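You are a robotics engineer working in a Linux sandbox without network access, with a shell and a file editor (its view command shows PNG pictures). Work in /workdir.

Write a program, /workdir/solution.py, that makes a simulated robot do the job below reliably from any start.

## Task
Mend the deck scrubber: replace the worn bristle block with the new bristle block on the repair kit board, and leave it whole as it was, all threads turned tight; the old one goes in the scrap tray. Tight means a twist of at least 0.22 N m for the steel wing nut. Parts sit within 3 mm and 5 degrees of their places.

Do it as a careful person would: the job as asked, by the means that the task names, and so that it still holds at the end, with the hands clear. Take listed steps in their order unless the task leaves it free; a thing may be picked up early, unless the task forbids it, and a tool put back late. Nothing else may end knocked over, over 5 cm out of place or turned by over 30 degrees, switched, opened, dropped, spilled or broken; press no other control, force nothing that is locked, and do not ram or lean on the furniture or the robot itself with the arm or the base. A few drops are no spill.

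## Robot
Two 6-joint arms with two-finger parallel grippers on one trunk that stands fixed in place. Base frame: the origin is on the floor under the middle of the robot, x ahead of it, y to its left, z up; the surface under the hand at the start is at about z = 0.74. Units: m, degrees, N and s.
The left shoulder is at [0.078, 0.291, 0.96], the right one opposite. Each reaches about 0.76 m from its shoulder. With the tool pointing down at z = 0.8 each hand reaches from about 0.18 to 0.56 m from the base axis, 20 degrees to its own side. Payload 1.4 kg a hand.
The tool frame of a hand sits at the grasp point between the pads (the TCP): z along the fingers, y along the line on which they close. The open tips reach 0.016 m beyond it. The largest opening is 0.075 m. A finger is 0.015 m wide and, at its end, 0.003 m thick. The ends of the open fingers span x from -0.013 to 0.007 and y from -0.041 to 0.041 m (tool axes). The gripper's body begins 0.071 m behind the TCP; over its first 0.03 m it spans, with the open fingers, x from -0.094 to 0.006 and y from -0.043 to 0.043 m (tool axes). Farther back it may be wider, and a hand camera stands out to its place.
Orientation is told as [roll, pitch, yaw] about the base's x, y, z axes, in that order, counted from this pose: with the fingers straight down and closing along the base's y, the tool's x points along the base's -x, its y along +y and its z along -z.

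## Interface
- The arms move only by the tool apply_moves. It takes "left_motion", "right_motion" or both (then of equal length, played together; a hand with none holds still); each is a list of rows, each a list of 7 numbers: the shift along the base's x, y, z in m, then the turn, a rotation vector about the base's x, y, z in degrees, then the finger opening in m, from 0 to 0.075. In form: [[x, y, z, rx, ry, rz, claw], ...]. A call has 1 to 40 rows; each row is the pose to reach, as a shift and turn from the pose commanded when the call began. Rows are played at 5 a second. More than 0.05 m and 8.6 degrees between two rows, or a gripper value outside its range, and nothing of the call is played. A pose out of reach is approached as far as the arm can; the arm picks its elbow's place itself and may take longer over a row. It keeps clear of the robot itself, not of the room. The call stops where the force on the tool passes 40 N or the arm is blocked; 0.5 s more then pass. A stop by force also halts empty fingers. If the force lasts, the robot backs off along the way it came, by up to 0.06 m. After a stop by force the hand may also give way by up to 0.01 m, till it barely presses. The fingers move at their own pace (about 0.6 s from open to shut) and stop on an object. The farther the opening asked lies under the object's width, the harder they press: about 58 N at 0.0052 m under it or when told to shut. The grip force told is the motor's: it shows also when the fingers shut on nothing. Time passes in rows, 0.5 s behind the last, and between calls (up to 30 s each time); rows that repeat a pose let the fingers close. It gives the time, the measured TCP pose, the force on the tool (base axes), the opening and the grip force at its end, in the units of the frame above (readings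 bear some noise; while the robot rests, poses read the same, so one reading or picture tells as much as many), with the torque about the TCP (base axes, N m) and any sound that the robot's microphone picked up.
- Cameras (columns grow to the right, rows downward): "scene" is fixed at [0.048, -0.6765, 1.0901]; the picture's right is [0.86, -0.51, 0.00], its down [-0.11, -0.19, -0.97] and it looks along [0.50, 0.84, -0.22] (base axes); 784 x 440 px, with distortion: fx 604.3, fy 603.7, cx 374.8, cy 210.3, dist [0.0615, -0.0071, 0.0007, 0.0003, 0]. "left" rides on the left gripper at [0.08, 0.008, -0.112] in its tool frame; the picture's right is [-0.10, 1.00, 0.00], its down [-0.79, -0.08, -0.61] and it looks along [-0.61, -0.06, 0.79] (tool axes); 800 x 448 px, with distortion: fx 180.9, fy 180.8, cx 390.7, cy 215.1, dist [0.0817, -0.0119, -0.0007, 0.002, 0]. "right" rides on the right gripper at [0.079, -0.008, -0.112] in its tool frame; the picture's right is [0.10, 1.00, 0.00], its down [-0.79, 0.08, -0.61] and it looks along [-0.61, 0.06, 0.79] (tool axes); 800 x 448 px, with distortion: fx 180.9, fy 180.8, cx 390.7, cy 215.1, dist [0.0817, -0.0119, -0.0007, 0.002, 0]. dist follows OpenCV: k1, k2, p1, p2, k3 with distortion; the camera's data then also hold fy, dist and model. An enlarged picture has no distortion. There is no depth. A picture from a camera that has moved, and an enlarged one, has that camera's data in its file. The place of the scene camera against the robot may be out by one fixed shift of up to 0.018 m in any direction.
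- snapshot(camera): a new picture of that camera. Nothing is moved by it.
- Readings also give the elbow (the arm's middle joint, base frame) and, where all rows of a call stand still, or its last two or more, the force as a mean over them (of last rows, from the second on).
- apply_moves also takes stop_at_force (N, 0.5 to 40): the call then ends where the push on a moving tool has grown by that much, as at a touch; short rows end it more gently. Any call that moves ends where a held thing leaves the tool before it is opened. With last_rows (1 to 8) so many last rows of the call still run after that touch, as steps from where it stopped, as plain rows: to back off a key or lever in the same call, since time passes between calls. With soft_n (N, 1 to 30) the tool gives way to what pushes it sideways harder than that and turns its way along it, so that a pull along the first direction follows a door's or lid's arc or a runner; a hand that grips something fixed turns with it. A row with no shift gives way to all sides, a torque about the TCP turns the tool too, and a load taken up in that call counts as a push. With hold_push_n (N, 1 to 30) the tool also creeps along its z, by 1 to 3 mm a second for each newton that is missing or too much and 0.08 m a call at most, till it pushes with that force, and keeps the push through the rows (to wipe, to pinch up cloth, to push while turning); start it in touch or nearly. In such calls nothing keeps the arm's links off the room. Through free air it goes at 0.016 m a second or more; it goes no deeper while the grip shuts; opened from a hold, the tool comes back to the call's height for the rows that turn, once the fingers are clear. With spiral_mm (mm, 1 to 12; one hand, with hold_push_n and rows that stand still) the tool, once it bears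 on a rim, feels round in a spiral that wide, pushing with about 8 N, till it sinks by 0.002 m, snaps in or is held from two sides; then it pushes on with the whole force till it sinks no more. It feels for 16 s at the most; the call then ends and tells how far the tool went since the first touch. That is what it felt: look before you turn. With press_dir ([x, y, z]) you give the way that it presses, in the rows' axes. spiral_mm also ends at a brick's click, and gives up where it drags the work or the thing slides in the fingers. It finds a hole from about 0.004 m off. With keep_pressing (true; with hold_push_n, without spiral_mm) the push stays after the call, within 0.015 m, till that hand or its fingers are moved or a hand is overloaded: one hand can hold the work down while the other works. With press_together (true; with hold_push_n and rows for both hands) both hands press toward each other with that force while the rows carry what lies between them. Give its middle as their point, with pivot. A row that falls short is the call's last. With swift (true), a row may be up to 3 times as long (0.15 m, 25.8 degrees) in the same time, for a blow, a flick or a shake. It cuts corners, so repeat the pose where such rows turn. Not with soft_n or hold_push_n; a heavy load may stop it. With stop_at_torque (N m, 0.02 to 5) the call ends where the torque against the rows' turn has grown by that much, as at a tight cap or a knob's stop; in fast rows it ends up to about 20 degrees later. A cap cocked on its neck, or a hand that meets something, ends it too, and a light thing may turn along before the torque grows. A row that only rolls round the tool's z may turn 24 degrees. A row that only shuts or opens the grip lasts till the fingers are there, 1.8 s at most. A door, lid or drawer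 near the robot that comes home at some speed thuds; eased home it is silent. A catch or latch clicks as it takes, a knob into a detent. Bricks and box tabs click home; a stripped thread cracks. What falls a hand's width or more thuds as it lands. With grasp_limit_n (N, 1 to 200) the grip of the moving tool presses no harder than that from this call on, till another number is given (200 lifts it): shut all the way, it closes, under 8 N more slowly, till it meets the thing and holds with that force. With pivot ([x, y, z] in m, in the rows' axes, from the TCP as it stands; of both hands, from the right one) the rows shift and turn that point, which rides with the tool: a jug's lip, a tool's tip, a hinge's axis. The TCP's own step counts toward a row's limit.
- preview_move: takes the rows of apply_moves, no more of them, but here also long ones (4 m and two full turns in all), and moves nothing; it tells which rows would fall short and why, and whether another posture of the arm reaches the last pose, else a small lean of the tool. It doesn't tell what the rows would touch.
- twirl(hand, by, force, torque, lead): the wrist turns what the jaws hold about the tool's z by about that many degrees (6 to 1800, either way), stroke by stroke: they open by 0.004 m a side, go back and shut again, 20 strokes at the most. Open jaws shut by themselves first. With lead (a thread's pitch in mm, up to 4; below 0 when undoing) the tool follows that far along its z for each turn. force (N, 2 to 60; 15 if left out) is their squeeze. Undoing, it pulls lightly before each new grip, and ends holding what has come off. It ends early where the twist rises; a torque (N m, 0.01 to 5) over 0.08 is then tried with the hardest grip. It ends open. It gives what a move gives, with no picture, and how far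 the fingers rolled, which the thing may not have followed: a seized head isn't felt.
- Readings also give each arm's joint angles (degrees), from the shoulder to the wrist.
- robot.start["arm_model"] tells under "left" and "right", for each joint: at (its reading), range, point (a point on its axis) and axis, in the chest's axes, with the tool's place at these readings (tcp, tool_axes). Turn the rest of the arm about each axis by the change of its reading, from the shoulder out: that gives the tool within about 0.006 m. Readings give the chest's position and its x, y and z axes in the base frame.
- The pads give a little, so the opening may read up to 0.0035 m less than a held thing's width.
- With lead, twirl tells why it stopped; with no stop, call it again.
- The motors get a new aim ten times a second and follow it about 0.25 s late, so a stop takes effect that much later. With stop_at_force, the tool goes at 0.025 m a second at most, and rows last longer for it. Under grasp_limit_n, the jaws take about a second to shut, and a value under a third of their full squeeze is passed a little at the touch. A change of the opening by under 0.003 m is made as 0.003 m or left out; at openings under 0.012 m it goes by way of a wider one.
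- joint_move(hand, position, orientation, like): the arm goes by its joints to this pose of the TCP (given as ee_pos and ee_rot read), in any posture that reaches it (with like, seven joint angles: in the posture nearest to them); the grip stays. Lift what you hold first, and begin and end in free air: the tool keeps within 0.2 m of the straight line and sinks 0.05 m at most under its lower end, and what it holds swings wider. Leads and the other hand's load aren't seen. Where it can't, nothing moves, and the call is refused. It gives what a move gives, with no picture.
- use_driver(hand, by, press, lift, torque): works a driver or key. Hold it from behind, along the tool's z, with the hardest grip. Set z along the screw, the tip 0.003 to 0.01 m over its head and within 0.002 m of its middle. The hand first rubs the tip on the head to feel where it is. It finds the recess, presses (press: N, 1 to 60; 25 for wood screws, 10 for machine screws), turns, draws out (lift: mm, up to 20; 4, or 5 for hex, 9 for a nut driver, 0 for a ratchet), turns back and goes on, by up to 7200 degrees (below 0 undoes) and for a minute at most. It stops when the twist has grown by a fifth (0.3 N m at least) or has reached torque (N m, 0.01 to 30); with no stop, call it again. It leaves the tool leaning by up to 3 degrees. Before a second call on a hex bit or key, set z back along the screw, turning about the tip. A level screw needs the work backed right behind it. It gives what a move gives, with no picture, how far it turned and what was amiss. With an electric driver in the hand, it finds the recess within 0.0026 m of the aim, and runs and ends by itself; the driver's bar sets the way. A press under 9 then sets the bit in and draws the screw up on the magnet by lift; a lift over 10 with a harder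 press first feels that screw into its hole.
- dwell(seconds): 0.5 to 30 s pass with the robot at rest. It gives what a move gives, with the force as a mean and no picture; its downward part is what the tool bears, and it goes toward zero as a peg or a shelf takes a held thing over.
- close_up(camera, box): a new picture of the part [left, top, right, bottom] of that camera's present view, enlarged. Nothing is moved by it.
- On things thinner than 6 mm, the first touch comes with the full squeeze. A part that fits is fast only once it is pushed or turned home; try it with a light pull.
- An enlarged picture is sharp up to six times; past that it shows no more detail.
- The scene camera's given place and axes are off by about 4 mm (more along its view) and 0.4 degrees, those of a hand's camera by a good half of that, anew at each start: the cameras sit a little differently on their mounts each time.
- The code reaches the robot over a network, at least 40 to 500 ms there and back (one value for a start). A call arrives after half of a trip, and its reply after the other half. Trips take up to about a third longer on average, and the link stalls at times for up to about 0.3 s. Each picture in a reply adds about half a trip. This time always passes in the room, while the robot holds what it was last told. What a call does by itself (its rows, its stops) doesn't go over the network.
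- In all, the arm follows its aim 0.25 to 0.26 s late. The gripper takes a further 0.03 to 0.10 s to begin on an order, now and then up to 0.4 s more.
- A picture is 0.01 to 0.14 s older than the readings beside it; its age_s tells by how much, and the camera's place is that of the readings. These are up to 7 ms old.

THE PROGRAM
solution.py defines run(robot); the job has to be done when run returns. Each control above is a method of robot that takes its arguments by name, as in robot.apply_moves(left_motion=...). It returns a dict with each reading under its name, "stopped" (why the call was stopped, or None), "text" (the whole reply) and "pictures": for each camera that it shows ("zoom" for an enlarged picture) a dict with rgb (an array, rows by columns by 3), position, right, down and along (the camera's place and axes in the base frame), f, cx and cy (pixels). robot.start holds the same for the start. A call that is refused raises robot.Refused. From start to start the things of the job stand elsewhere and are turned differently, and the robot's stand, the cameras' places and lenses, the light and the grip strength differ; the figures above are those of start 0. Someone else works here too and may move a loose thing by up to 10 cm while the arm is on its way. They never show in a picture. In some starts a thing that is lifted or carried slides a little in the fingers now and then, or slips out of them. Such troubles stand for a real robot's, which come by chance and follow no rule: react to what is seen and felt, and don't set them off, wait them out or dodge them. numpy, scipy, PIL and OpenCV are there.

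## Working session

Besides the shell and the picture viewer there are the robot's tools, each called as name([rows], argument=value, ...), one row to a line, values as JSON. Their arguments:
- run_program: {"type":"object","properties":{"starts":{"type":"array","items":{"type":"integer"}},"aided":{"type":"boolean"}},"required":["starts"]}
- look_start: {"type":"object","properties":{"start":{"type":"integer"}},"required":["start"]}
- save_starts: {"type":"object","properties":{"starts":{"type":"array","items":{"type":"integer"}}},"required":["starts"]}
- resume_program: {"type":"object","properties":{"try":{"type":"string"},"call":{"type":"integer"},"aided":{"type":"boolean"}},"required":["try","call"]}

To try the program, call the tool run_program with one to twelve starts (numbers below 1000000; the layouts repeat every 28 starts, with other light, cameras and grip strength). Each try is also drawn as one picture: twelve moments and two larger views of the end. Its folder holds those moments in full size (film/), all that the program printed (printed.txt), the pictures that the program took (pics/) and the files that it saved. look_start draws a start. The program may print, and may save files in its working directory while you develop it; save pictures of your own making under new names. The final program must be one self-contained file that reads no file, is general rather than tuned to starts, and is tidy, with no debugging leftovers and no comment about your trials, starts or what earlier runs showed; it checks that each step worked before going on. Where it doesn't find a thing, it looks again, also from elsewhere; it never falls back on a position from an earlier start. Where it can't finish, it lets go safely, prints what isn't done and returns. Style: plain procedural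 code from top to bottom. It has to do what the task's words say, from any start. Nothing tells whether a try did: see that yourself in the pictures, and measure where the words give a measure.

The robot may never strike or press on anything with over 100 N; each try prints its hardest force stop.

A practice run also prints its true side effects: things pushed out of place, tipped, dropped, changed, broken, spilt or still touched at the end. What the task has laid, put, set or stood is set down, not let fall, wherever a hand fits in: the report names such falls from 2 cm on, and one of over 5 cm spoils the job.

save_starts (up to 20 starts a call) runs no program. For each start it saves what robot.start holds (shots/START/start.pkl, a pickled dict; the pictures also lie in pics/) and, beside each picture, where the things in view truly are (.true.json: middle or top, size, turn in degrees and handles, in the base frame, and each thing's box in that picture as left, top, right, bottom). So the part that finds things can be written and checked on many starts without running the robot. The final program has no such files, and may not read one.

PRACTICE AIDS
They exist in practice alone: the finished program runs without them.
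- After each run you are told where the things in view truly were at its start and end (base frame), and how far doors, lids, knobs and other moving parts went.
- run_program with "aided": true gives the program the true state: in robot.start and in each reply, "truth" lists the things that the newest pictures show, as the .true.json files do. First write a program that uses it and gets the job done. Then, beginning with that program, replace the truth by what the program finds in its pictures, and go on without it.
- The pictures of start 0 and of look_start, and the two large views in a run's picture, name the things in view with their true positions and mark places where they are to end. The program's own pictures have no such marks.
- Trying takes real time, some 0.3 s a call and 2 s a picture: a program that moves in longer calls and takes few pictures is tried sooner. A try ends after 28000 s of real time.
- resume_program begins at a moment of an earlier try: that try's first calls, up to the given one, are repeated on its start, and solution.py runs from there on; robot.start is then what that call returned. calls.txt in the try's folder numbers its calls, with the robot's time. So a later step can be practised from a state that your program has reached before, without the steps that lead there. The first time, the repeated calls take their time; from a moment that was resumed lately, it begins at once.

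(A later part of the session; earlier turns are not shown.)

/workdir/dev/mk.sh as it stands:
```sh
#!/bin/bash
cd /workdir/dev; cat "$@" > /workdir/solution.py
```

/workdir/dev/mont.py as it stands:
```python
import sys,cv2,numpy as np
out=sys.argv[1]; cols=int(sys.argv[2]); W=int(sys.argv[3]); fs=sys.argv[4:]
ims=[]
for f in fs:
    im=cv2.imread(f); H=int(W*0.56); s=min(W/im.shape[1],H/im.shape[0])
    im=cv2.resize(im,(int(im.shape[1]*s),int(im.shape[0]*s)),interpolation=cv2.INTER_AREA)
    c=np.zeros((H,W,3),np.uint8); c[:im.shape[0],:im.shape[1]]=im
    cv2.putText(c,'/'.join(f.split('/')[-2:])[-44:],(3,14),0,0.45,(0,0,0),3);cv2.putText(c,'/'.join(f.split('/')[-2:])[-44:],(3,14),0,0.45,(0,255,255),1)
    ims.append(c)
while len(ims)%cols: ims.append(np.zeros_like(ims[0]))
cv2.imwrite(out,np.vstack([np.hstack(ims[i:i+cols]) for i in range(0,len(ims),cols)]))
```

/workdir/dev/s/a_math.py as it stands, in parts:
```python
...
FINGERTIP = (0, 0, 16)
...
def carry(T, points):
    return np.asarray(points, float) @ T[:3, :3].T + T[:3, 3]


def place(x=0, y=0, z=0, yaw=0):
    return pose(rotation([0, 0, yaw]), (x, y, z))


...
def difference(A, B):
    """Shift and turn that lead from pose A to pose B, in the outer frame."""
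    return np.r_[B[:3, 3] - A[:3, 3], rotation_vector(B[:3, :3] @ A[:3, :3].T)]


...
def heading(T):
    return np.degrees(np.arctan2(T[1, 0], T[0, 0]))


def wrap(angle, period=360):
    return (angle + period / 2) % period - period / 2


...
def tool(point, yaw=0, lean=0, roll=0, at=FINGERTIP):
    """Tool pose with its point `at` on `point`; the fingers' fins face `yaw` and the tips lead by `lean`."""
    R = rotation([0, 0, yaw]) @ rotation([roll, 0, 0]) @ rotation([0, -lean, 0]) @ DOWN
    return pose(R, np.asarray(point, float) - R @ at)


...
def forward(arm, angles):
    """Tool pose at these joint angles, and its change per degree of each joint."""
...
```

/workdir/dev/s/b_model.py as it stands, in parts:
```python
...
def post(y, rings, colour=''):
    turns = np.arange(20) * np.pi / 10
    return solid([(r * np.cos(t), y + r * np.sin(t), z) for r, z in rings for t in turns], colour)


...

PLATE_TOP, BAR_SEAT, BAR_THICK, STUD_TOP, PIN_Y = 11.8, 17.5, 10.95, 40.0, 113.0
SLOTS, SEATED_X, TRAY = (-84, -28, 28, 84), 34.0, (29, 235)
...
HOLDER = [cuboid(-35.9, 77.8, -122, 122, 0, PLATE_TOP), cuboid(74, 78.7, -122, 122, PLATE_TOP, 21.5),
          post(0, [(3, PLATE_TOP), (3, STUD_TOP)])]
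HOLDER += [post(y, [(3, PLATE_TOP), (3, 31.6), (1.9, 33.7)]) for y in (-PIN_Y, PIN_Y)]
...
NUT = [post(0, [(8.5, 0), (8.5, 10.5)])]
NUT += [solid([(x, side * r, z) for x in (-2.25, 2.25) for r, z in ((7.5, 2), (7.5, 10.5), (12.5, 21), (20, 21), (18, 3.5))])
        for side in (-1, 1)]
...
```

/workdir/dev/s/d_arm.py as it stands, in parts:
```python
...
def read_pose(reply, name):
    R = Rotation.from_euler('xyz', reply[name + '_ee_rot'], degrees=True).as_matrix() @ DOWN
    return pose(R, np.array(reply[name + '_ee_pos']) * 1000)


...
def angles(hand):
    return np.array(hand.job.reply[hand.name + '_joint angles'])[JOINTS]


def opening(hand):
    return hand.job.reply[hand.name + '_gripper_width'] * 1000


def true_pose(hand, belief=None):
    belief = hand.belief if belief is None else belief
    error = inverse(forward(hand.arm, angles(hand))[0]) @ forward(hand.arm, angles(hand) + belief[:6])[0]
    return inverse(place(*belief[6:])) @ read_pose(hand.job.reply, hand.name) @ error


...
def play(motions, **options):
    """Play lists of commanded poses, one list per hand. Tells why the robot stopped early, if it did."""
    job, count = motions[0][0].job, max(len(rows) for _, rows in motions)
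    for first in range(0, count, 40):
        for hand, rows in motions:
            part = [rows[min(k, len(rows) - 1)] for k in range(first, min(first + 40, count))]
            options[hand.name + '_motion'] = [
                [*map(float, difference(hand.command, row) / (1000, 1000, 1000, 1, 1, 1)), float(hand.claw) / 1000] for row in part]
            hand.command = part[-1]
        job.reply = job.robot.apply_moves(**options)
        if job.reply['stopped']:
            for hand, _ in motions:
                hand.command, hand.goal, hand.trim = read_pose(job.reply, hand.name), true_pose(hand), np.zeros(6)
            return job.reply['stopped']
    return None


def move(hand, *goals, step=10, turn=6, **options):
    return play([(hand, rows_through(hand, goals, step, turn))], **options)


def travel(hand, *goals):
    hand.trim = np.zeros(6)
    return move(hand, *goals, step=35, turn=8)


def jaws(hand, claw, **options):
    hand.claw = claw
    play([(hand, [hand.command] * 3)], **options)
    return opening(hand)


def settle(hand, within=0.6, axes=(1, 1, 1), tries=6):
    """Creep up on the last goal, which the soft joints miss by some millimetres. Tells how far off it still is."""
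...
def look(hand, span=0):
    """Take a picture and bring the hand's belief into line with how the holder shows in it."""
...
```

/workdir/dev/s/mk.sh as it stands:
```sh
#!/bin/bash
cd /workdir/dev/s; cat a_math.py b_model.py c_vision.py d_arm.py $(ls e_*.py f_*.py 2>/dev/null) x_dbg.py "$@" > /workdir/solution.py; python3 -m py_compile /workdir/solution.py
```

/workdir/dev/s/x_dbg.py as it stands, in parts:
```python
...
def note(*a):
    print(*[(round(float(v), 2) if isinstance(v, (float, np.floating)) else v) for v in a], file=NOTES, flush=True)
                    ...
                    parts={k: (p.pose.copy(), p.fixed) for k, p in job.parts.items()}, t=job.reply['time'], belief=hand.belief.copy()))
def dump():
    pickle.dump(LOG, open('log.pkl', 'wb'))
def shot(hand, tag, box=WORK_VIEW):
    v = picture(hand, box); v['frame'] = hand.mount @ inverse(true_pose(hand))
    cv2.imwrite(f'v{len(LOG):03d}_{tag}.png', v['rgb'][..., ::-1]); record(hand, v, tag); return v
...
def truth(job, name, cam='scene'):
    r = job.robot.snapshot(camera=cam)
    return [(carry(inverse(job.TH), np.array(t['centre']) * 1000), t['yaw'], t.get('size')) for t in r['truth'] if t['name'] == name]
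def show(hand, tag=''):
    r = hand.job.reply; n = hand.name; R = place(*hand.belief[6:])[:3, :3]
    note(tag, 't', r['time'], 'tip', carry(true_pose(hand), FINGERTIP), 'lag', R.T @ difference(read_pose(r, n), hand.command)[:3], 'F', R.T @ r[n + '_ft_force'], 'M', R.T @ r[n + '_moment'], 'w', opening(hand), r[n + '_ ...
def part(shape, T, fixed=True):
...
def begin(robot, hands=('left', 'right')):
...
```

View /tmp/m.png

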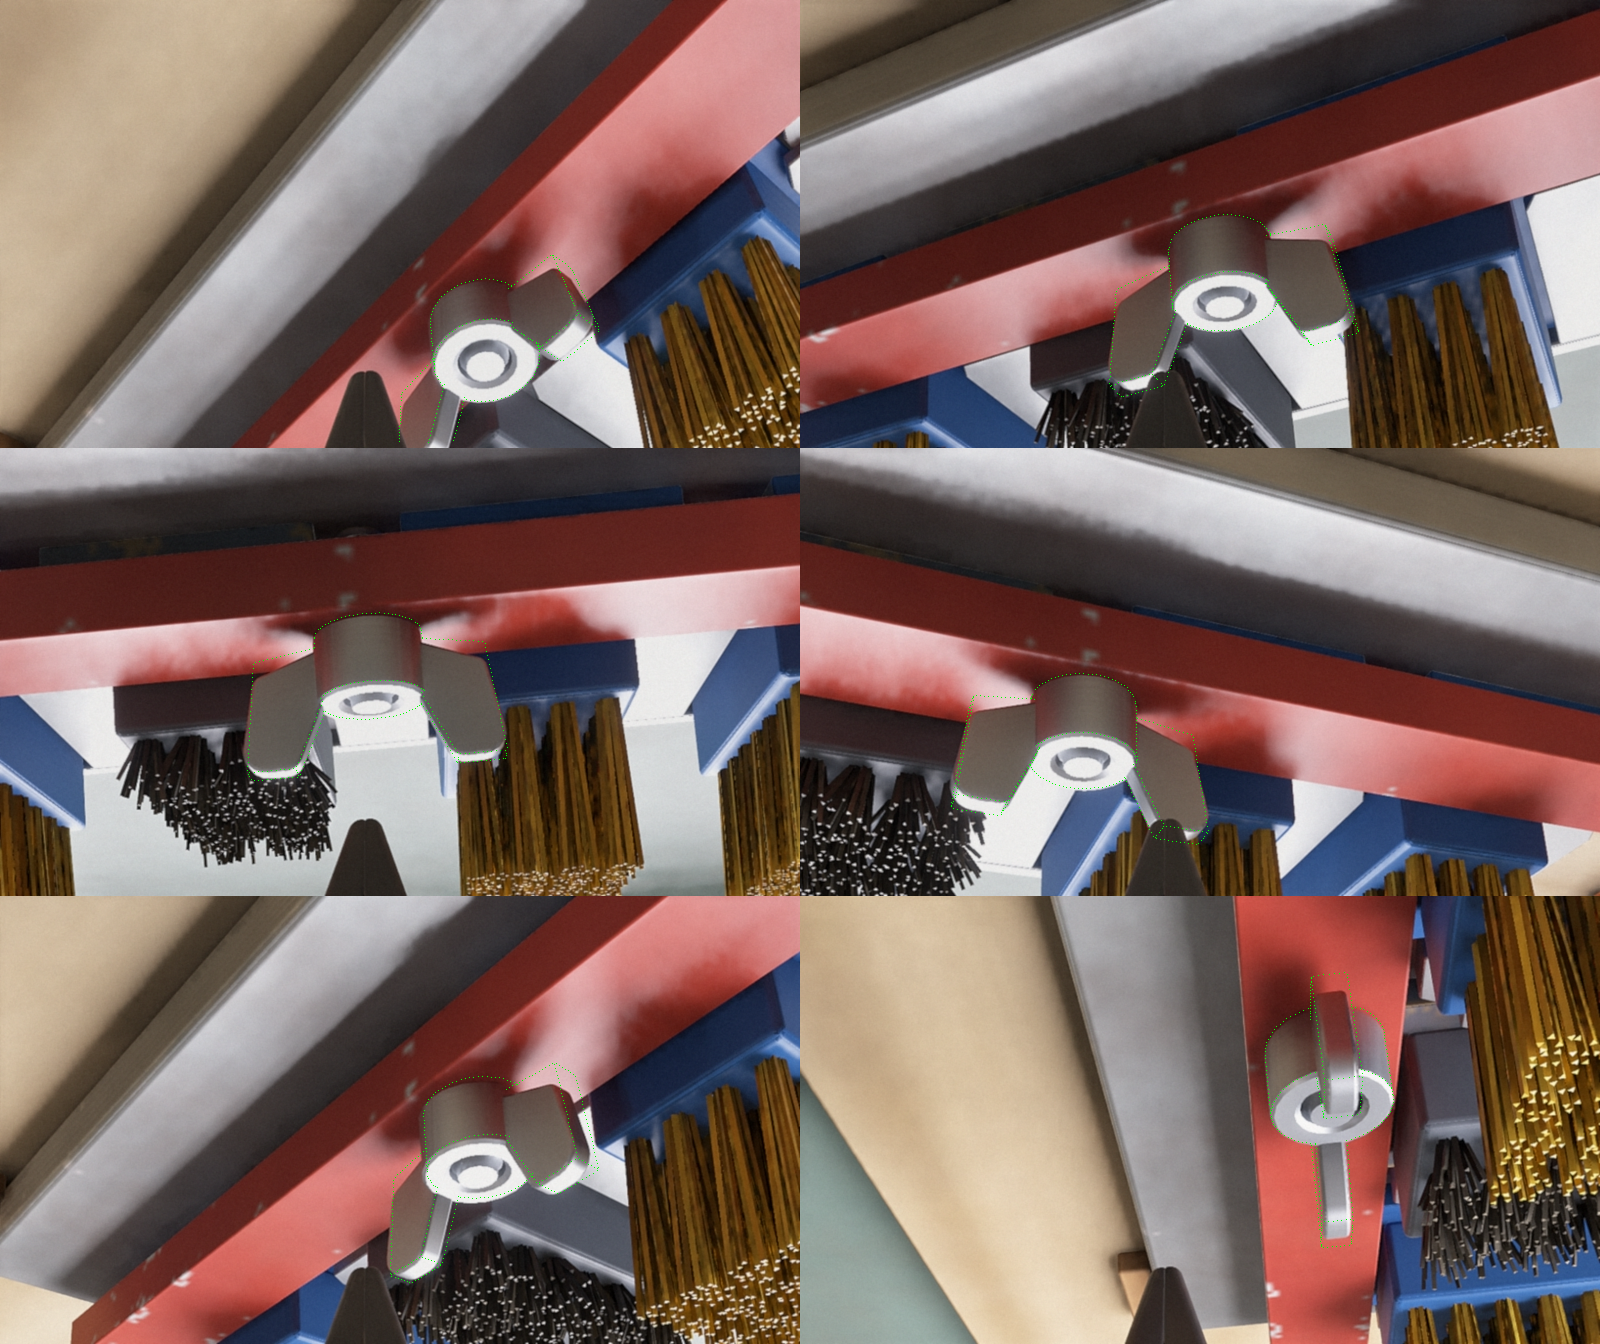

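```bash
cd /workdir/dev/s && python3 - <<'EOF'
s=open('b_model.py').read()
s=s.replace("for x in (-2.25, 2.25) for r, z in ((7.5, 2), (7.5, 10.5), (12.5, 21), (20, 21), (18, 3.5))","for x in (-1.9, 1.9) for r, z in ((7.5, 2.5), (7.5, 10.5), (12.7, 20.3), (17.5, 20.5), (19.5, 18), (18.2, 7))")
s=s.replace("post(0, [(3, PLATE_TOP), (3, STUD_TOP)])]","post(0, [(4, PLATE_TOP), (4, STUD_TOP - 1.5), (2.8, STUD_TOP)])]").replace("17.5, 10.95, 40.0, 113.0","17.5, 10.95, 39.5, 113.0")
open('b_model.py','w').write(s)
s=open('d_arm.py').read()
s=s.replace("""    hand.trim = np.zeros(6)
    return move(hand, *goals, step=35, turn=8)""","""    hand.trim = np.zeros(6)
    stopped = move(hand, *goals, step=35, turn=8)
    lag = difference(read_pose(hand.job.reply, hand.name), hand.command)
    if np.linalg.norm(lag[:3]) > 9 or np.linalg.norm(lag[3:]) > 4:
        note('RESYNC', lag, hand.job.reply['text'][:300])
        hand.command = read_pose(hand.job.reply, hand.name)
    return stopped""")
open('d_arm.py','w').write(s)
EOF
cat > e8.py <<'EOF'
def run(robot):
    job = begin(robot, ('left',)); L = job.left
    travel(L, tool((-10, -19, 80), -90, 0)); look(L); jaws(L, 0)
    move(L, tool((-10, -19, 60), -90, 0)); look(L); note(settle(L)); look(L)
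    move(L, tool((-10, -19, 38), -90, 0), step=4); look(L); note(settle(L)); show(L, 'down')
    for x in range(-8, 22, 2):
        move(L, tool((x, -19, 38), -90, 0)); show(L, x)
        if x % 4 == 0: shot(L, f'push{x}', [330, 130, 460, 203])
        if carry(true_pose(L), FINGERTIP)[0] > 3 or job.reply['stopped']: break
    shot(L, 'end', [330, 130, 460, 203])
    move(L, tool((-10, -19, 38), -90, 0)); move(L, tool((-10, -19, 70), -90, 0)); look(L)
    dump()
EOF
./mk.sh e8.py
```

```text
(no output)
```

run_program(starts=[0], aided=true)

```text
start 0: the program ran to its end; ended at 48 s after 47 calls; force stops 0; side effects: none; picture: runs/013_start0/film.png
truly, at the start (base frame, m): bristle block middle [0.51, 0.134, 0.787], turned -90.0 degrees; bristle block middle [0.51, 0.078, 0.787], turned -90.0 degrees; bristle block middle [0.542, -0.215, 0.775], turned 134.0 degrees; bristle block middle [0.51, -0.034, 0.787], turned -90.0 degrees; clamp bar middle [0.476, 0.05, 0.772], turned -90.0 degrees; steel wing nut middle [0.476, 0.05, 0.788], turned -90.0 degrees; worn bristle block middle [0.51, 0.022, 0.778], turned -90.0 degrees; scrap top [0.505, 0.285, 0.753], turned -90.0 degrees; scrubber holder middle [0.497, 0.05, 0.769], turned -90.0 degrees; repair kit board middle [0.49, 0.05, 0.747], turned -90.0 degrees; scrap tray middle [0.505, 0.285, 0.763], turned -90.0 degrees
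truly, at the end (base frame, m): bristle block middle [0.51, 0.134, 0.787], turned -90.0 degrees; bristle block middle [0.51, 0.078, 0.787], turned -90.0 degrees; bristle block middle [0.542, -0.215, 0.775], turned 134.0 degrees; bristle block middle [0.51, -0.034, 0.787], turned -90.0 degrees; clamp bar middle [0.477, 0.05, 0.772], turned -90.0 degrees; steel wing nut middle [0.477, 0.05, 0.788], turned -89.0 degrees; worn bristle block middle [0.51, 0.022, 0.778], turned -90.0 degrees; scrap top [0.505, 0.285, 0.753], turned -90.0 degrees; scrubber holder middle [0.498, 0.05, 0.769], turned -90.0 degrees; repair kit board middle [0.49, 0.05, 0.747], turned -90.0 degrees; scrap tray middle [0.505, 0.285, 0.763], turned -90.0 degrees; blue work t-shirt middle [0.457, -0.553, 0.784], its own corners (two of the hem, then the upper outer ends) [[0.466, -0.647, 0.743], [0.439, -0.543, 0.742], [0.586, -0.634, 0.752], [0.398, -0.622, 0.741]], the middle of its top edge [0.49, -0.443, 0.745], 12% lying open
```

```bash
cd /workdir/runs; cat 013_start0/notes.txt; python3 ../dev/mont.py /tmp/m.png 3 520 013_start0/v*.png
```

```text
mount left [-3.26 -1.65  1.6   0.17  0.01 -0.15] 0.3
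look left [ 0.54 -0.    0.69  0.86  0.26 -0.57] [0.66 0.66 0.66] 695
look left [ 0.22  0.08  0.06 -0.01  0.08 -0.01] [0.65 0.65 0.65] 701
look left [ 0.65  0.31 -2.55  0.34 -0.47  0.26] [0.73 0.73 0.73] 620
look left [-0.84 -1.13 -0.37  0.14  0.05 -0.17] [0.71 0.71 0.53] 588
0.49
look left [-0.52 -0.25  0.4  -0.09 -0.1  -0.08] [0.7  0.7  0.53] 576
look left [ 0.25 -0.16  0.4  -0.03 -0.03 -0.1 ] [0.7  0.7  0.57] 549
0.6
down t 25.8 tip [-10.26 -18.5   37.74] lag [-0.03 -1.04 -1.35] F [ 2.93 -3.85 -0.1 ] M [ 0.06 -0.03  0.04] w 0.0 44.4  
-8 t 26.8 tip [ -8.05 -19.37  37.81] lag [-0.2  -0.2  -1.43] F [-6.42  4.81 -0.2 ] M [ 0.05 -0.05  0.01] w 0.0 44.9  
-6 t 28.2 tip [ -5.77 -19.31  36.8 ] lag [-0.48 -0.26 -0.42] F [-9.19  6.26 -0.2 ] M [ 0.03 -0.05  0.03] w 0.0 44.4  
-4 t 29.1 tip [ -5.36 -19.01  36.99] lag [ 1.04 -0.55 -0.61] F [-3.57  1.86  0.9 ] M [ 0.02 -0.07  0.04] w 0.0 44.3  
-2 t 30.6 tip [ -5.3  -19.04  36.79] lag [ 2.87 -0.45 -0.39] F [-7.81  4.94 -0.3 ] M [ 0.02 -0.03  0.05] w 0.0 44.7  
0 t 31.6 tip [ -5.09 -18.84  36.88] lag [ 4.59 -0.65 -0.48] F [-8.81  5.16 -0.2 ] M [ 0.04 -0.03  0.01] w 0.0 44.6  
2 t 33.0 tip [ -5.02 -18.9   36.97] lag [ 6.42 -0.55 -0.57] F [-9.02  4.76 -0.6 ] M [ 0.01 -0.07  0.01] w 0.0 44.2  
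4 t 33.9 tip [ -4.92 -18.59  37.37] lag [ 8.24 -0.85 -0.95] F [-10.12   4.88  -0.1 ] M [ 0.03 -0.09  0.02] w 0.0 44.4  
6 t 35.3 tip [ -4.78 -18.48  37.36] lag [ 9.97 -0.95 -0.94] F [-10.6    5.59   0.4 ] M [ 0.06 -0.07  0.01] w 0.0 44.3  
8 t 36.2 tip [ -4.75 -18.33  37.25] lag [11.8  -1.06 -0.82] F [-10.62   4.79   0.5 ] M [ 0.01 -0.08  0.04] w 0.0 44.7  
10 t 37.6 tip [ -4.46 -18.22  37.34] lag [13.44 -1.16 -0.91] F [-9.45  2.67  1.1 ] M [-0.03 -0.07  0.  ] w 0.0 44.0  
12 t 38.6 tip [ -4.45 -18.1   37.33] lag [15.29 -1.28 -0.89] F [-9.05  2.96  0.7 ] M [ 0.05 -0.07  0.05] w 0.0 43.7  
14 t 40.0 tip [ -4.27 -18.    37.42] lag [17.08 -1.43 -0.96] F [-7.39  0.43  1.4 ] M [ 0.06 -0.03  0.05] w 0.0 44.3  
16 t 41.0 tip [ -4.23 -17.83  37.2 ] lag [18.86 -1.6  -0.77] F [-6.79  0.82  3.3 ] M [ 0.05 -0.05  0.01] w 0.0 44.3  
18 t 42.4 tip [ -4.03 -17.76  37.29] lag [20.59 -1.65 -0.89] F [-5.9  0.2  2.3] M [ 0.01 -0.06  0.05] w 0.0 44.6  
20 t 43.3 tip [ -3.93 -17.76  37.39] lag [22.58 -1.71 -0.96] F [-4.52 -1.12  2.  ] M [0.08 0.02 0.01] w 0.0 44.8  
look left [ 0.2   0.5  -1.09 -0.08  0.05  0.22] [0.71 0.71 0.7 ] 587
```

View /tmp/m.png

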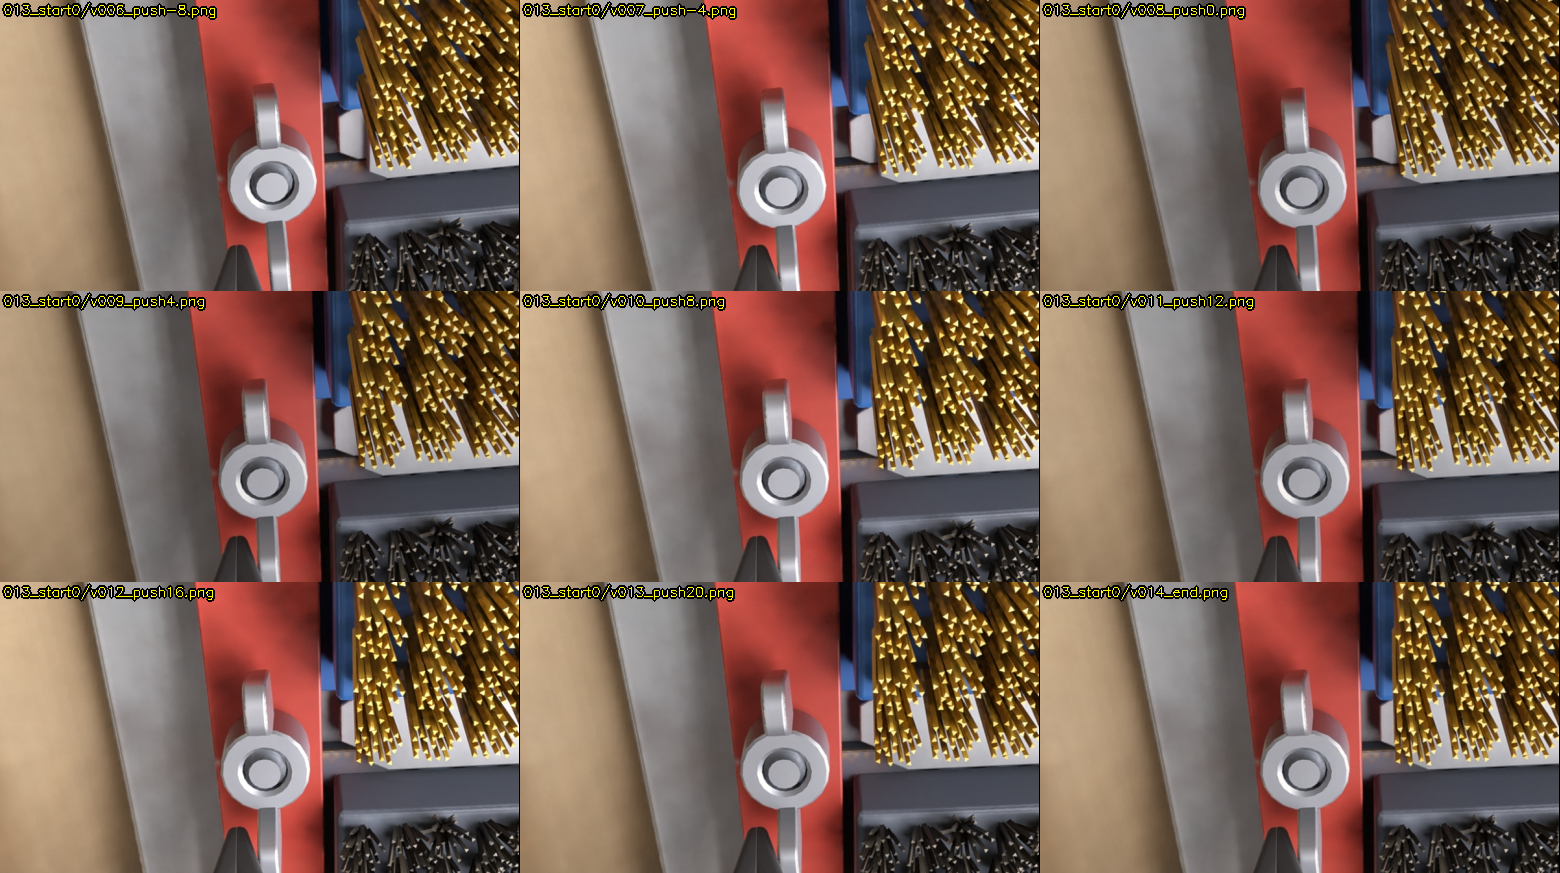

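```bash
cd /workdir/dev/s && python3 - <<'EOF'
s=open('d_arm.py').read()
s=s.replace("        job.reply = job.robot.apply_moves(**options)\n","        job.reply = job.robot.apply_moves(**options)\n        raw(motions)\n")
open('d_arm.py','w').write(s)
s=open('x_dbg.py').read()
s=s.replace("def dump():\n","RAW = []\ndef raw(motions):\n    for hand, _ in motions: RAW.append(dict(hand=hand.name, arm=hand.arm, cmd=hand.command.copy(), r={k: v for k, v in hand.job.reply.items() if k not in ('pictures', 'truth')}))\ndef dump():\n    pickle.dump(RAW, open('raw.pkl', 'wb'))\n")
s=s.replace("'tip', carry(true_pose(hand), FINGERTIP),","'tip', carry(true_pose(hand), FINGERTIP), 'yaw', wrap(heading(true_pose(hand)) + 180), 'tau', taus(hand),")
s+='''def taus(hand):
    r = hand.job.reply; J = forward(hand.arm, angles(hand))[1]
    return np.degrees(J[:3].T / 1000) @ r[hand.name + '_ft_force'] + J[3:].T @ r[hand.name + '_moment']
'''
open('x_dbg.py','w').write(s)
EOF
cat > e8.py <<'EOF'
def run(robot):
    job = begin(robot, ('left',)); L = job.left
    G = lambda z, a=0: place(yaw=a) @ tool((-0.5, 14, z), -90, 0)
    travel(L, G(80)); look(L); jaws(L, 11)
    move(L, G(58)); look(L); note(settle(L)); look(L)
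    move(L, G(40.5), step=4); look(L); note(settle(L)); show(L, 'down'); shot(L, 'down', [330, 130, 460, 203])
    jaws(L, 0); show(L, 'grip'); shot(L, 'grip', [330, 130, 460, 203])
    for a in list(range(3, 31, 3)) + list(range(40, 121, 10)):
        move(L, G(40.5, a)); show(L, a)
        if a % 6 == 0: shot(L, f'turn{a}', [330, 130, 460, 203])
        if job.reply['stopped']: break
    jaws(L, 11); move(L, G(70, a)); look(L)
    dump()
EOF
./mk.sh e8.py
```

```text
(no output)
```

run_program(starts=[0], aided=true)

```text
start 0: the program ran to its end; ended at 58 s after 55 calls; force stops 0; side effects: none; picture: runs/014_start0/film.png
truly, at the start (base frame, m): bristle block middle [0.51, 0.134, 0.787], turned -90.0 degrees; bristle block middle [0.51, 0.078, 0.787], turned -90.0 degrees; bristle block middle [0.542, -0.215, 0.775], turned 134.0 degrees; bristle block middle [0.51, -0.034, 0.787], turned -90.0 degrees; clamp bar middle [0.476, 0.05, 0.772], turned -90.0 degrees; steel wing nut middle [0.476, 0.05, 0.788], turned -90.0 degrees; worn bristle block middle [0.51, 0.022, 0.778], turned -90.0 degrees; scrap top [0.505, 0.285, 0.753], turned -90.0 degrees; scrubber holder middle [0.497, 0.05, 0.769], turned -90.0 degrees; repair kit board middle [0.49, 0.05, 0.747], turned -90.0 degrees; scrap tray middle [0.505, 0.285, 0.763], turned -90.0 degrees
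truly, at the end (base frame, m): bristle block middle [0.509, 0.135, 0.787], turned -90.0 degrees; bristle block middle [0.51, 0.079, 0.787], turned -90.0 degrees; bristle block middle [0.542, -0.215, 0.775], turned 134.0 degrees; bristle block middle [0.51, -0.033, 0.787], turned -90.0 degrees; clamp bar middle [0.476, 0.051, 0.772], turned -89.0 degrees; steel wing nut middle [0.476, 0.051, 0.788], turned 29.0 degrees; worn bristle block middle [0.51, 0.023, 0.778], turned -90.0 degrees; scrap top [0.505, 0.285, 0.753], turned -90.0 degrees; scrubber holder middle [0.497, 0.051, 0.769], turned -90.0 degrees; repair kit board middle [0.49, 0.05, 0.747], turned -90.0 degrees; scrap tray middle [0.505, 0.285, 0.763], turned -90.0 degrees; blue work t-shirt middle [0.457, -0.553, 0.784], its own corners (two of the hem, then the upper outer ends) [[0.466, -0.647, 0.743], [0.439, -0.543, 0.742], [0.586, -0.634, 0.752], [0.398, -0.622, 0.741]], the middle of its top edge [0.49, -0.443, 0.745], 12% lying open
```

```bash
cd /workdir/runs; cat 014_start0/notes.txt | cut -c1-220; python3 ../dev/mont.py /tmp/m.png 4 400 014_start0/v*.png
```

```text
mount left [-3.32 -1.43  1.49  0.17  0.01 -0.15] 0.3
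look left [ 0.07  0.45  0.62  0.76  0.03 -0.64] [0.64 0.65 0.65] 696
look left [ 0.26 -0.22  0.4   0.07  0.22  0.06] [0.65 0.64 0.65] 691
look left [ 1.2   0.64 -1.37  0.14 -0.33  0.28] [0.62 0.62 0.61] 537
look left [ 0.12 -0.33 -0.1  -0.04  0.05  0.08] [0.64 0.64 0.63] 432
3.14
look left [-0.26 -0.76  0.03 -0.12 -0.05 -0.13] [0.64 0.63 0.65] 435
look left [-0.18  0.12 -0.03 -0.02  0.1  -0.02] [0.66 0.66 0.66] 418
0.25
down t 27.7 tip [-0.47 14.07 40.72] yaw -90.08 tau [-0.72 -0.41 -0.27 -0.05  0.27  0.  ] lag [-0.34  0.02 -1.67] F [1.11 0.99 0.8 ] M [0.01 0.01 0.05] w 10.6 0.1  
grip t 29.6 tip [-0.26 13.4  40.72] yaw -89.98 tau [-0.72  0.38  1.68  1.74  0.21  0.28] lag [-0.53  0.72 -1.67] F [-5.66  4.95  1.5 ] M [-0.05 -0.08  0.03] w 2.6 58.0  
3 t 31.0 tip [-0.47 13.17 41.12] yaw -88.08 tau [ 0.53 -2.66 -2.76 -1.57  0.05 -0.41] lag [-1.05  0.96 -2.06] F [ 5.96 -4.35  3.6 ] M [ 0.04  0.11 -0.16] w 2.6 57.9  
6 t 32.0 tip [-0.94 13.84 40.91] yaw -85.08 tau [-0.24  0.26  0.39  0.35  0.   -0.12] lag [-1.26  0.26 -1.84] F [-0.49  1.2   0.  ] M [-0.05  0.14 -0.14] w 2.6 58.1  
9 t 33.4 tip [-1.59 13.88 40.7 ] yaw -81.98 tau [-0.2   1.5   2.41  1.95 -0.08  0.1 ] lag [-1.37  0.12 -1.63] F [-6.96  4.96 -0.6 ] M [-0.13 -0.02 -0.17] w 2.6 57.5  
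12 t 34.3 tip [-1.82 14.22 40.59] yaw -79.18 tau [ 0.71 -1.83 -1.74 -0.87 -0.09 -0.23] lag [-1.78 -0.45 -1.51] F [ 3.27 -3.33  2.8 ] M [ 0.07  0.13 -0.12] w 2.6 58.0  
15 t 35.7 tip [-3.   14.39 40.77] yaw -75.98 tau [-0.27  1.46  2.54  2.2   0.01  0.15] lag [-1.37 -0.77 -1.7 ] F [-7.46  5.26 -0.1 ] M [-0.02  0.02 -0.11] w 2.6 58.0  
18 t 36.7 tip [-4.01 13.71 40.45] yaw -72.78 tau [-0.23  0.81  2.15  2.16  0.03  0.12] lag [-1.05 -0.32 -1.38] F [-7.36  5.16  1.2 ] M [-0.06 -0.01 -0.12] w 2.6 58.1  
21 t 38.3 tip [-4.49 13.6  40.34] yaw -69.98 tau [-0.05  1.13  2.44  2.28 -0.15  0.19] lag [-1.21 -0.5  -1.26] F [-8.46  5.27  0.6 ] M [-0.18 -0.05 -0.08] w 2.6 58.0  
24 t 39.3 tip [-4.8  13.42 40.82] yaw -67.18 tau [ 0.04 -1.06 -0.78 -0.23  0.09 -0.12] lag [-1.56 -0.62 -1.75] F [ 1.49 -0.81  2.  ] M [ 0.07  0.08 -0.07] w 2.6 57.7  
27 t 40.9 tip [-5.87 12.53 41.1 ] yaw -63.68 tau [ 0.16 -2.92 -3.33 -2.18  0.12 -0.22] lag [-1.09 -0.08 -2.03] F [ 8.85 -5.67  3.4 ] M [0.15 0.18 0.02] w 2.6 58.0  
30 t 42.0 tip [-6.92 12.66 40.68] yaw -60.68 tau [-0.46  0.55  1.69  1.84  0.16  0.07] lag [-0.71 -0.57 -1.61] F [-5.56  4.55  1.4 ] M [ 0.04  0.06 -0.05] w 2.6 58.0  
40 t 43.9 tip [-8.62 11.35 40.42] yaw -50.88 tau [-0.15  1.04  2.48  2.51  0.    0.06] lag [-1.   -0.69 -1.34] F [-9.05  5.98  1.1 ] M [-0.11 -0.1  -0.08] w 2.6 58.0  
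50 t 45.1 tip [-9.36 10.57 40.86] yaw -43.28 tau [ 0.73 -2.96 -3.15 -2.04 -0.08 -0.55] lag [-1.92 -1.7  -1.77] F [ 8.25 -5.57  3.6 ] M [ 0.06  0.2  -0.48] w 2.9 58.0  
60 t 46.3 tip [-9.89  9.99 40.89] yaw -34.68 tau [ 0.49 -3.12 -3.46 -2.36 -0.12 -0.78] lag [-2.71 -3.27 -1.79] F [ 9.76 -5.28  3.5 ] M [-0.1   0.24 -0.73] w 4.2 58.3  
70 t 48.1 tip [-10.98   8.09  40.62] yaw -24.68 tau [-0.44  0.98  2.43  2.53  0.13 -0.87] lag [-2.63 -3.53 -1.51] F [-8.23  7.87  1.2 ] M [-0.35 -0.02 -0.71] w 5.8 58.2  
80 t 49.2 tip [-11.63   7.34  40.86] yaw -15.48 tau [-0.47 -0.48  0.43  0.87  0.18 -0.99] lag [-2.46 -5.12 -1.74] F [-1.76  4.31  2.1 ] M [-0.28  0.04 -0.83] w 7.4 58.1  
90 t 50.4 tip [-10.14   9.3   40.66] yaw -10.68 tau [ 1.24 -2.12 -1.89 -0.84  0.38 -1.76] lag [-3.8  -9.34 -1.46] F [ 5.28 -1.84  3.6 ] M [ 0.41  0.17 -1.79] w 7.7 58.2  
100 t 52.0 tip [-12.45  -1.74  41.18] yaw 8.32 tau [-0.47 -3.11 -3.11 -1.86  0.11  0.09] lag [-1.41 -0.97 -2.09] F [ 7.37 -3.26  4.  ] M [ 0.05 -0.1  -0.1 ] w 2.6 57.7  
110 t 53.3 tip [-12.91  -5.32  41.51] yaw 19.22 tau [-0.42 -2.63 -3.32 -2.29 -0.13  0.22] lag [-0.28  0.31 -2.43] F [ 9.46 -4.78  2.6 ] M [-0.01  0.21 -0.12] w 2.6 57.7  
120 t 54.5 tip [-11.68  -7.28  40.95] yaw 29.42 tau [ 0.5  -0.38  0.77  1.14 -0.08 -0.24] lag [-0.47  0.07 -1.88] F [-4.48  1.84  2.3 ] M [ 0.05 -0.1  -0.07] w 2.6 57.8  
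look left [-0.99  0.99 -2.02  0.59 -1.03 -0.47] [0.69 0.68 0.68] 823
```

View /tmp/m.png

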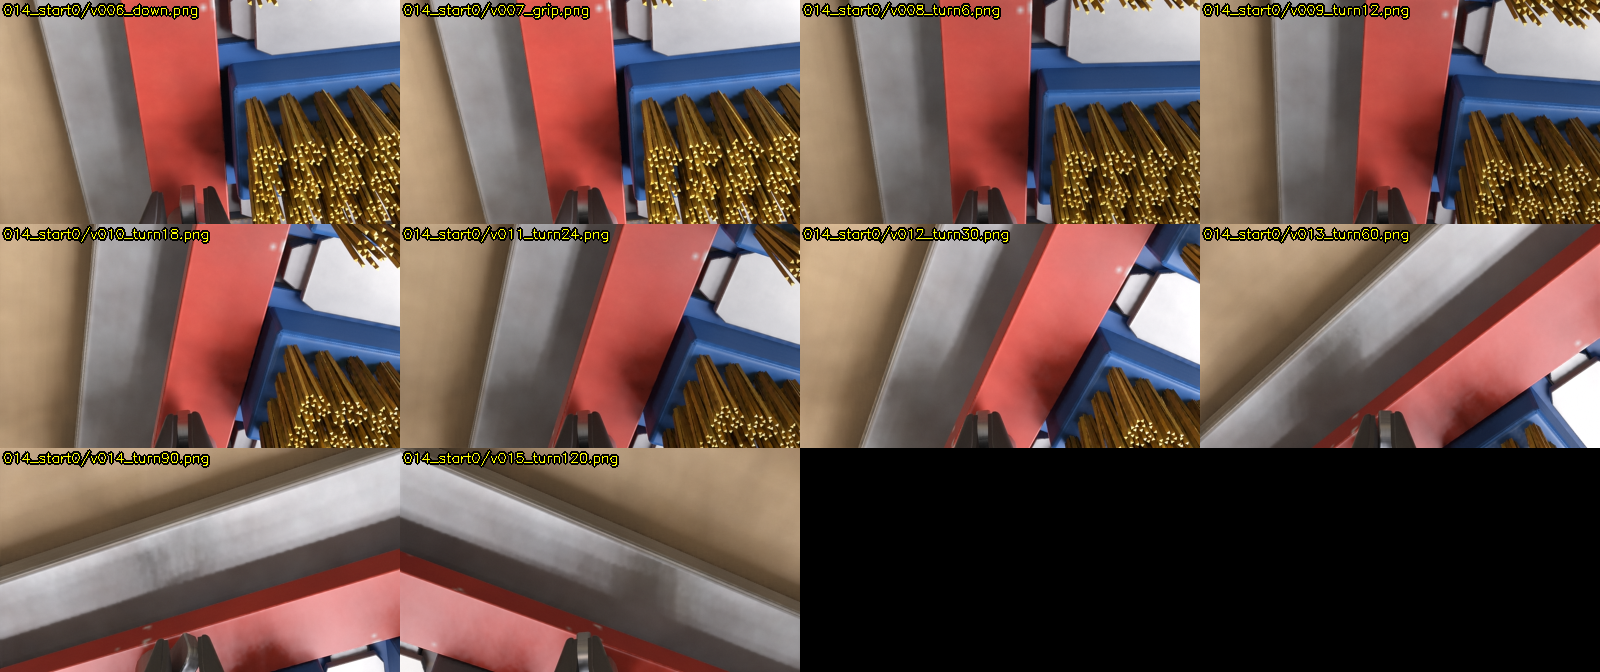

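```bash
cd /workdir/dev/s && cat > e8.py <<'EOF'
def run(robot):
    job = begin(robot, ('left', 'right')); L = job.left; R = job.right
    G = lambda z, a=0: place(yaw=a) @ tool((-0.5, 14, z), -90, 0)
    travel(L, G(80)); look(L); jaws(L, 11)
    move(L, G(58)); look(L); note(settle(L)); look(L)
    move(L, G(40.5), step=4); look(L); note(settle(L)); show(L, 'down')
    jaws(L, 0); show(L, 'grip')
    mz = lambda: job.reply['left_moment'][2]
    def sweep(angles):
        out = []
        for a in angles:
            move(L, G(40.5, a)); out.append('%d:%.0f/%.2f/%.1f' % (a, wrap(heading(true_pose(L)) + 270), mz(), opening(L)))
            if abs(mz()) > 0.5: break
        note(' '.join(out)); return a
    a = sweep(range(2, 70, 2))
    jaws(L, 11); move(L, G(70, a)); look(L)
    for yaw, lean, p in ((-45, 0, (0, -20, 55)), (-90, 0, (5, -25, 55)), (-20, 0, (10, -25, 70)), (-120, 0, (-10, -25, 60))):
        travel(L, tool((0, 0, 85), yaw, lean)); jaws(L, 75); move(L, tool(np.add(p, (0, 0, 15)), yaw, lean)); look(L); shot(L, 'jam', [330, 130, 460, 203])
    note(truth(job, 'steel wing nut', 'left'))
    dump()
EOF
./mk.sh e8.py
```

```text
(no output)
```

run_program(starts=[0], aided=true)

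```text
start 0: the program ran to its end; ended at 97 s after 83 calls; force stops 0; side effects: none; picture: runs/015_start0/film.png
truly, at the start (base frame, m): bristle block middle [0.51, 0.134, 0.787], turned -90.0 degrees; bristle block middle [0.51, 0.078, 0.787], turned -90.0 degrees; bristle block middle [0.542, -0.215, 0.775], turned 134.0 degrees; bristle block middle [0.51, -0.034, 0.787], turned -90.0 degrees; clamp bar middle [0.476, 0.05, 0.772], turned -90.0 degrees; steel wing nut middle [0.476, 0.05, 0.788], turned -90.0 degrees; worn bristle block middle [0.51, 0.022, 0.778], turned -90.0 degrees; scrap top [0.505, 0.285, 0.753], turned -90.0 degrees; scrubber holder middle [0.497, 0.05, 0.769], turned -90.0 degrees; repair kit board middle [0.49, 0.05, 0.747], turned -90.0 degrees; scrap tray middle [0.505, 0.285, 0.763], turned -90.0 degrees
truly, at the end (base frame, m): bristle block middle [0.509, 0.134, 0.787], turned -90.0 degrees; bristle block middle [0.51, 0.078, 0.787], turned -90.0 degrees; bristle block middle [0.542, -0.215, 0.775], turned 134.0 degrees; bristle block middle [0.51, -0.034, 0.787], turned -90.0 degrees; clamp bar middle [0.476, 0.05, 0.772], turned -90.0 degrees; steel wing nut middle [0.476, 0.05, 0.788], turned -48.0 degrees; worn bristle block middle [0.51, 0.022, 0.778], turned -90.0 degrees; scrap top [0.505, 0.285, 0.753], turned -90.0 degrees; scrubber holder middle [0.497, 0.05, 0.769], turned -90.0 degrees; repair kit board middle [0.49, 0.05, 0.747], turned -90.0 degrees; scrap tray middle [0.505, 0.285, 0.763], turned -90.0 degrees; blue work t-shirt middle [0.457, -0.553, 0.784], its own corners (two of the hem, then the upper outer ends) [[0.466, -0.647, 0.743], [0.439, -0.543, 0.742], [0.586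, -0.634, 0.752], [0.398, -0.622, 0.741]], the middle of its top edge [0.49, -0.443, 0.745], 12% lying open
```

```bash
cd /workdir/runs; grep -v ^look 015_start0/notes.txt ; python3 ../dev/mont.py /tmp/m.png 2 800 015_start0/v*.png
```

```text
mount right [ 1.08  0.74 -1.2  -0.1   0.02  0.07] 0.33
mount left [-3.55 -1.94  1.31  0.17  0.01 -0.15] 0.31
1.76
1.03
down t 42.0 tip [ 0.42 14.2  41.04] yaw -89.95 tau [-0.55  0.79  1.41  1.18  0.06  0.17] lag [-0.16 -0.06 -0.05] F [-3.69  3.41 -0.1 ] M [-0.06  0.02  0.01] w 10.6 0.0  
grip t 43.7 tip [-0.22 13.76 41.04] yaw -90.05 tau [-0.68  0.88  1.98  1.78  0.1   0.22] lag [ 0.44  0.43 -0.05] F [-5.79  5.02  0.5 ] M [-0.09 -0.01 -0.03] w 2.6 57.9  
2:1/-0.16/2.6 4:3/-0.11/2.6 6:5/-0.14/2.6 8:7/-0.10/2.6 10:9/-0.10/2.6 12:11/-0.07/2.6 14:13/-0.10/2.6 16:15/-0.09/2.6 18:17/-0.06/2.6 20:19/-0.07/2.6 22:21/-0.09/2.6 24:23/-0.10/2.6 26:25/-0.08/2.6 28:27/-0.10/2.6 30:29/-0.09/2.6 32:31/-0.07/2.6 34:33/-0.08/2.6 36:35/-0.09/2.6 38:37/-0.09/2.6 40:39/-0.09/2.6 42:41/-0.09/2.6 44:43/-0.14/2.6 46:44/-0.24/2.6 48:46/-0.36/2.9 50:47/-0.52/2.9
RESYNC [ 4.54 -5.14  6.44 -0.3   0.82 -1.96] time: 72.7
left_ee_pos: [0.4723, 0.0555, 0.8458]
left_ee_rot: [0.0, -0.8, -42.3]
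left_ft_force: [-6.4, 4.5, -0.3]
left_moment: [0.03, -0.03, 0.08]
left_gripper_width: 0.0109
left_finger_force: 0.0
left_joint angles: [31.6, 71.8, 0.0, 21.9, 85.5, 89.9, -10.7]
left_elbow: [0.2909, 0.158, 1.0431]
left 
RESYNC [  5.53 -24.77  -6.08   0.28   0.35  -1.79] time: 79.7
left_ee_pos: [0.468, 0.0759, 0.8564]
left_ee_rot: [-0.6, -1.2, -87.6]
left_ft_force: [8.6, -4.9, -1.0]
left_moment: [0.02, 0.03, 0.09]
left_gripper_width: 0.0746
left_finger_force: 0.0
left_joint angles: [32.8, 55.4, 0.0, 51.2, 73.2, 88.7, -54.8]
left_elbow: [0.26, 0.172, 1.11]
right_ee_p
RESYNC [ 1.36 15.7  14.65  0.5   0.91 62.56] time: 85.4
left_ee_pos: [0.4744, 0.033, 0.8369]
left_ee_rot: [-0.7, -1.0, -82.0]
left_ft_force: [4.3, -2.2, -2.7]
left_moment: [0.03, 0.06, -0.07]
left_gripper_width: 0.0746
left_finger_force: 0.0
left_joint angles: [36.1, 74.6, 0.0, 18.2, 87.0, 88.8, -45.9]
left_elbow: [0.2821, 0.1379, 1.0299]
left
RESYNC [ 9.66 -1.45 13.63  0.29  0.16 33.78] time: 92.1
left_ee_pos: [0.4667, 0.0543, 0.8374]
left_ee_rot: [0.6, -1.1, -152.9]
left_ft_force: [2.0, -1.7, -1.0]
left_moment: [-0.02, -0.04, 0.06]
left_gripper_width: 0.0746
left_finger_force: 0.0
left_joint angles: [35.4, 45.9, 0.0, 72.8, 61.2, 88.8, -117.5]
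left_elbow: [0.2309, 0.178, 1.144]
lef
[(array([ 0.,  0., 39.]), -48.0, [0.04, 0.017, 0.021])]
```

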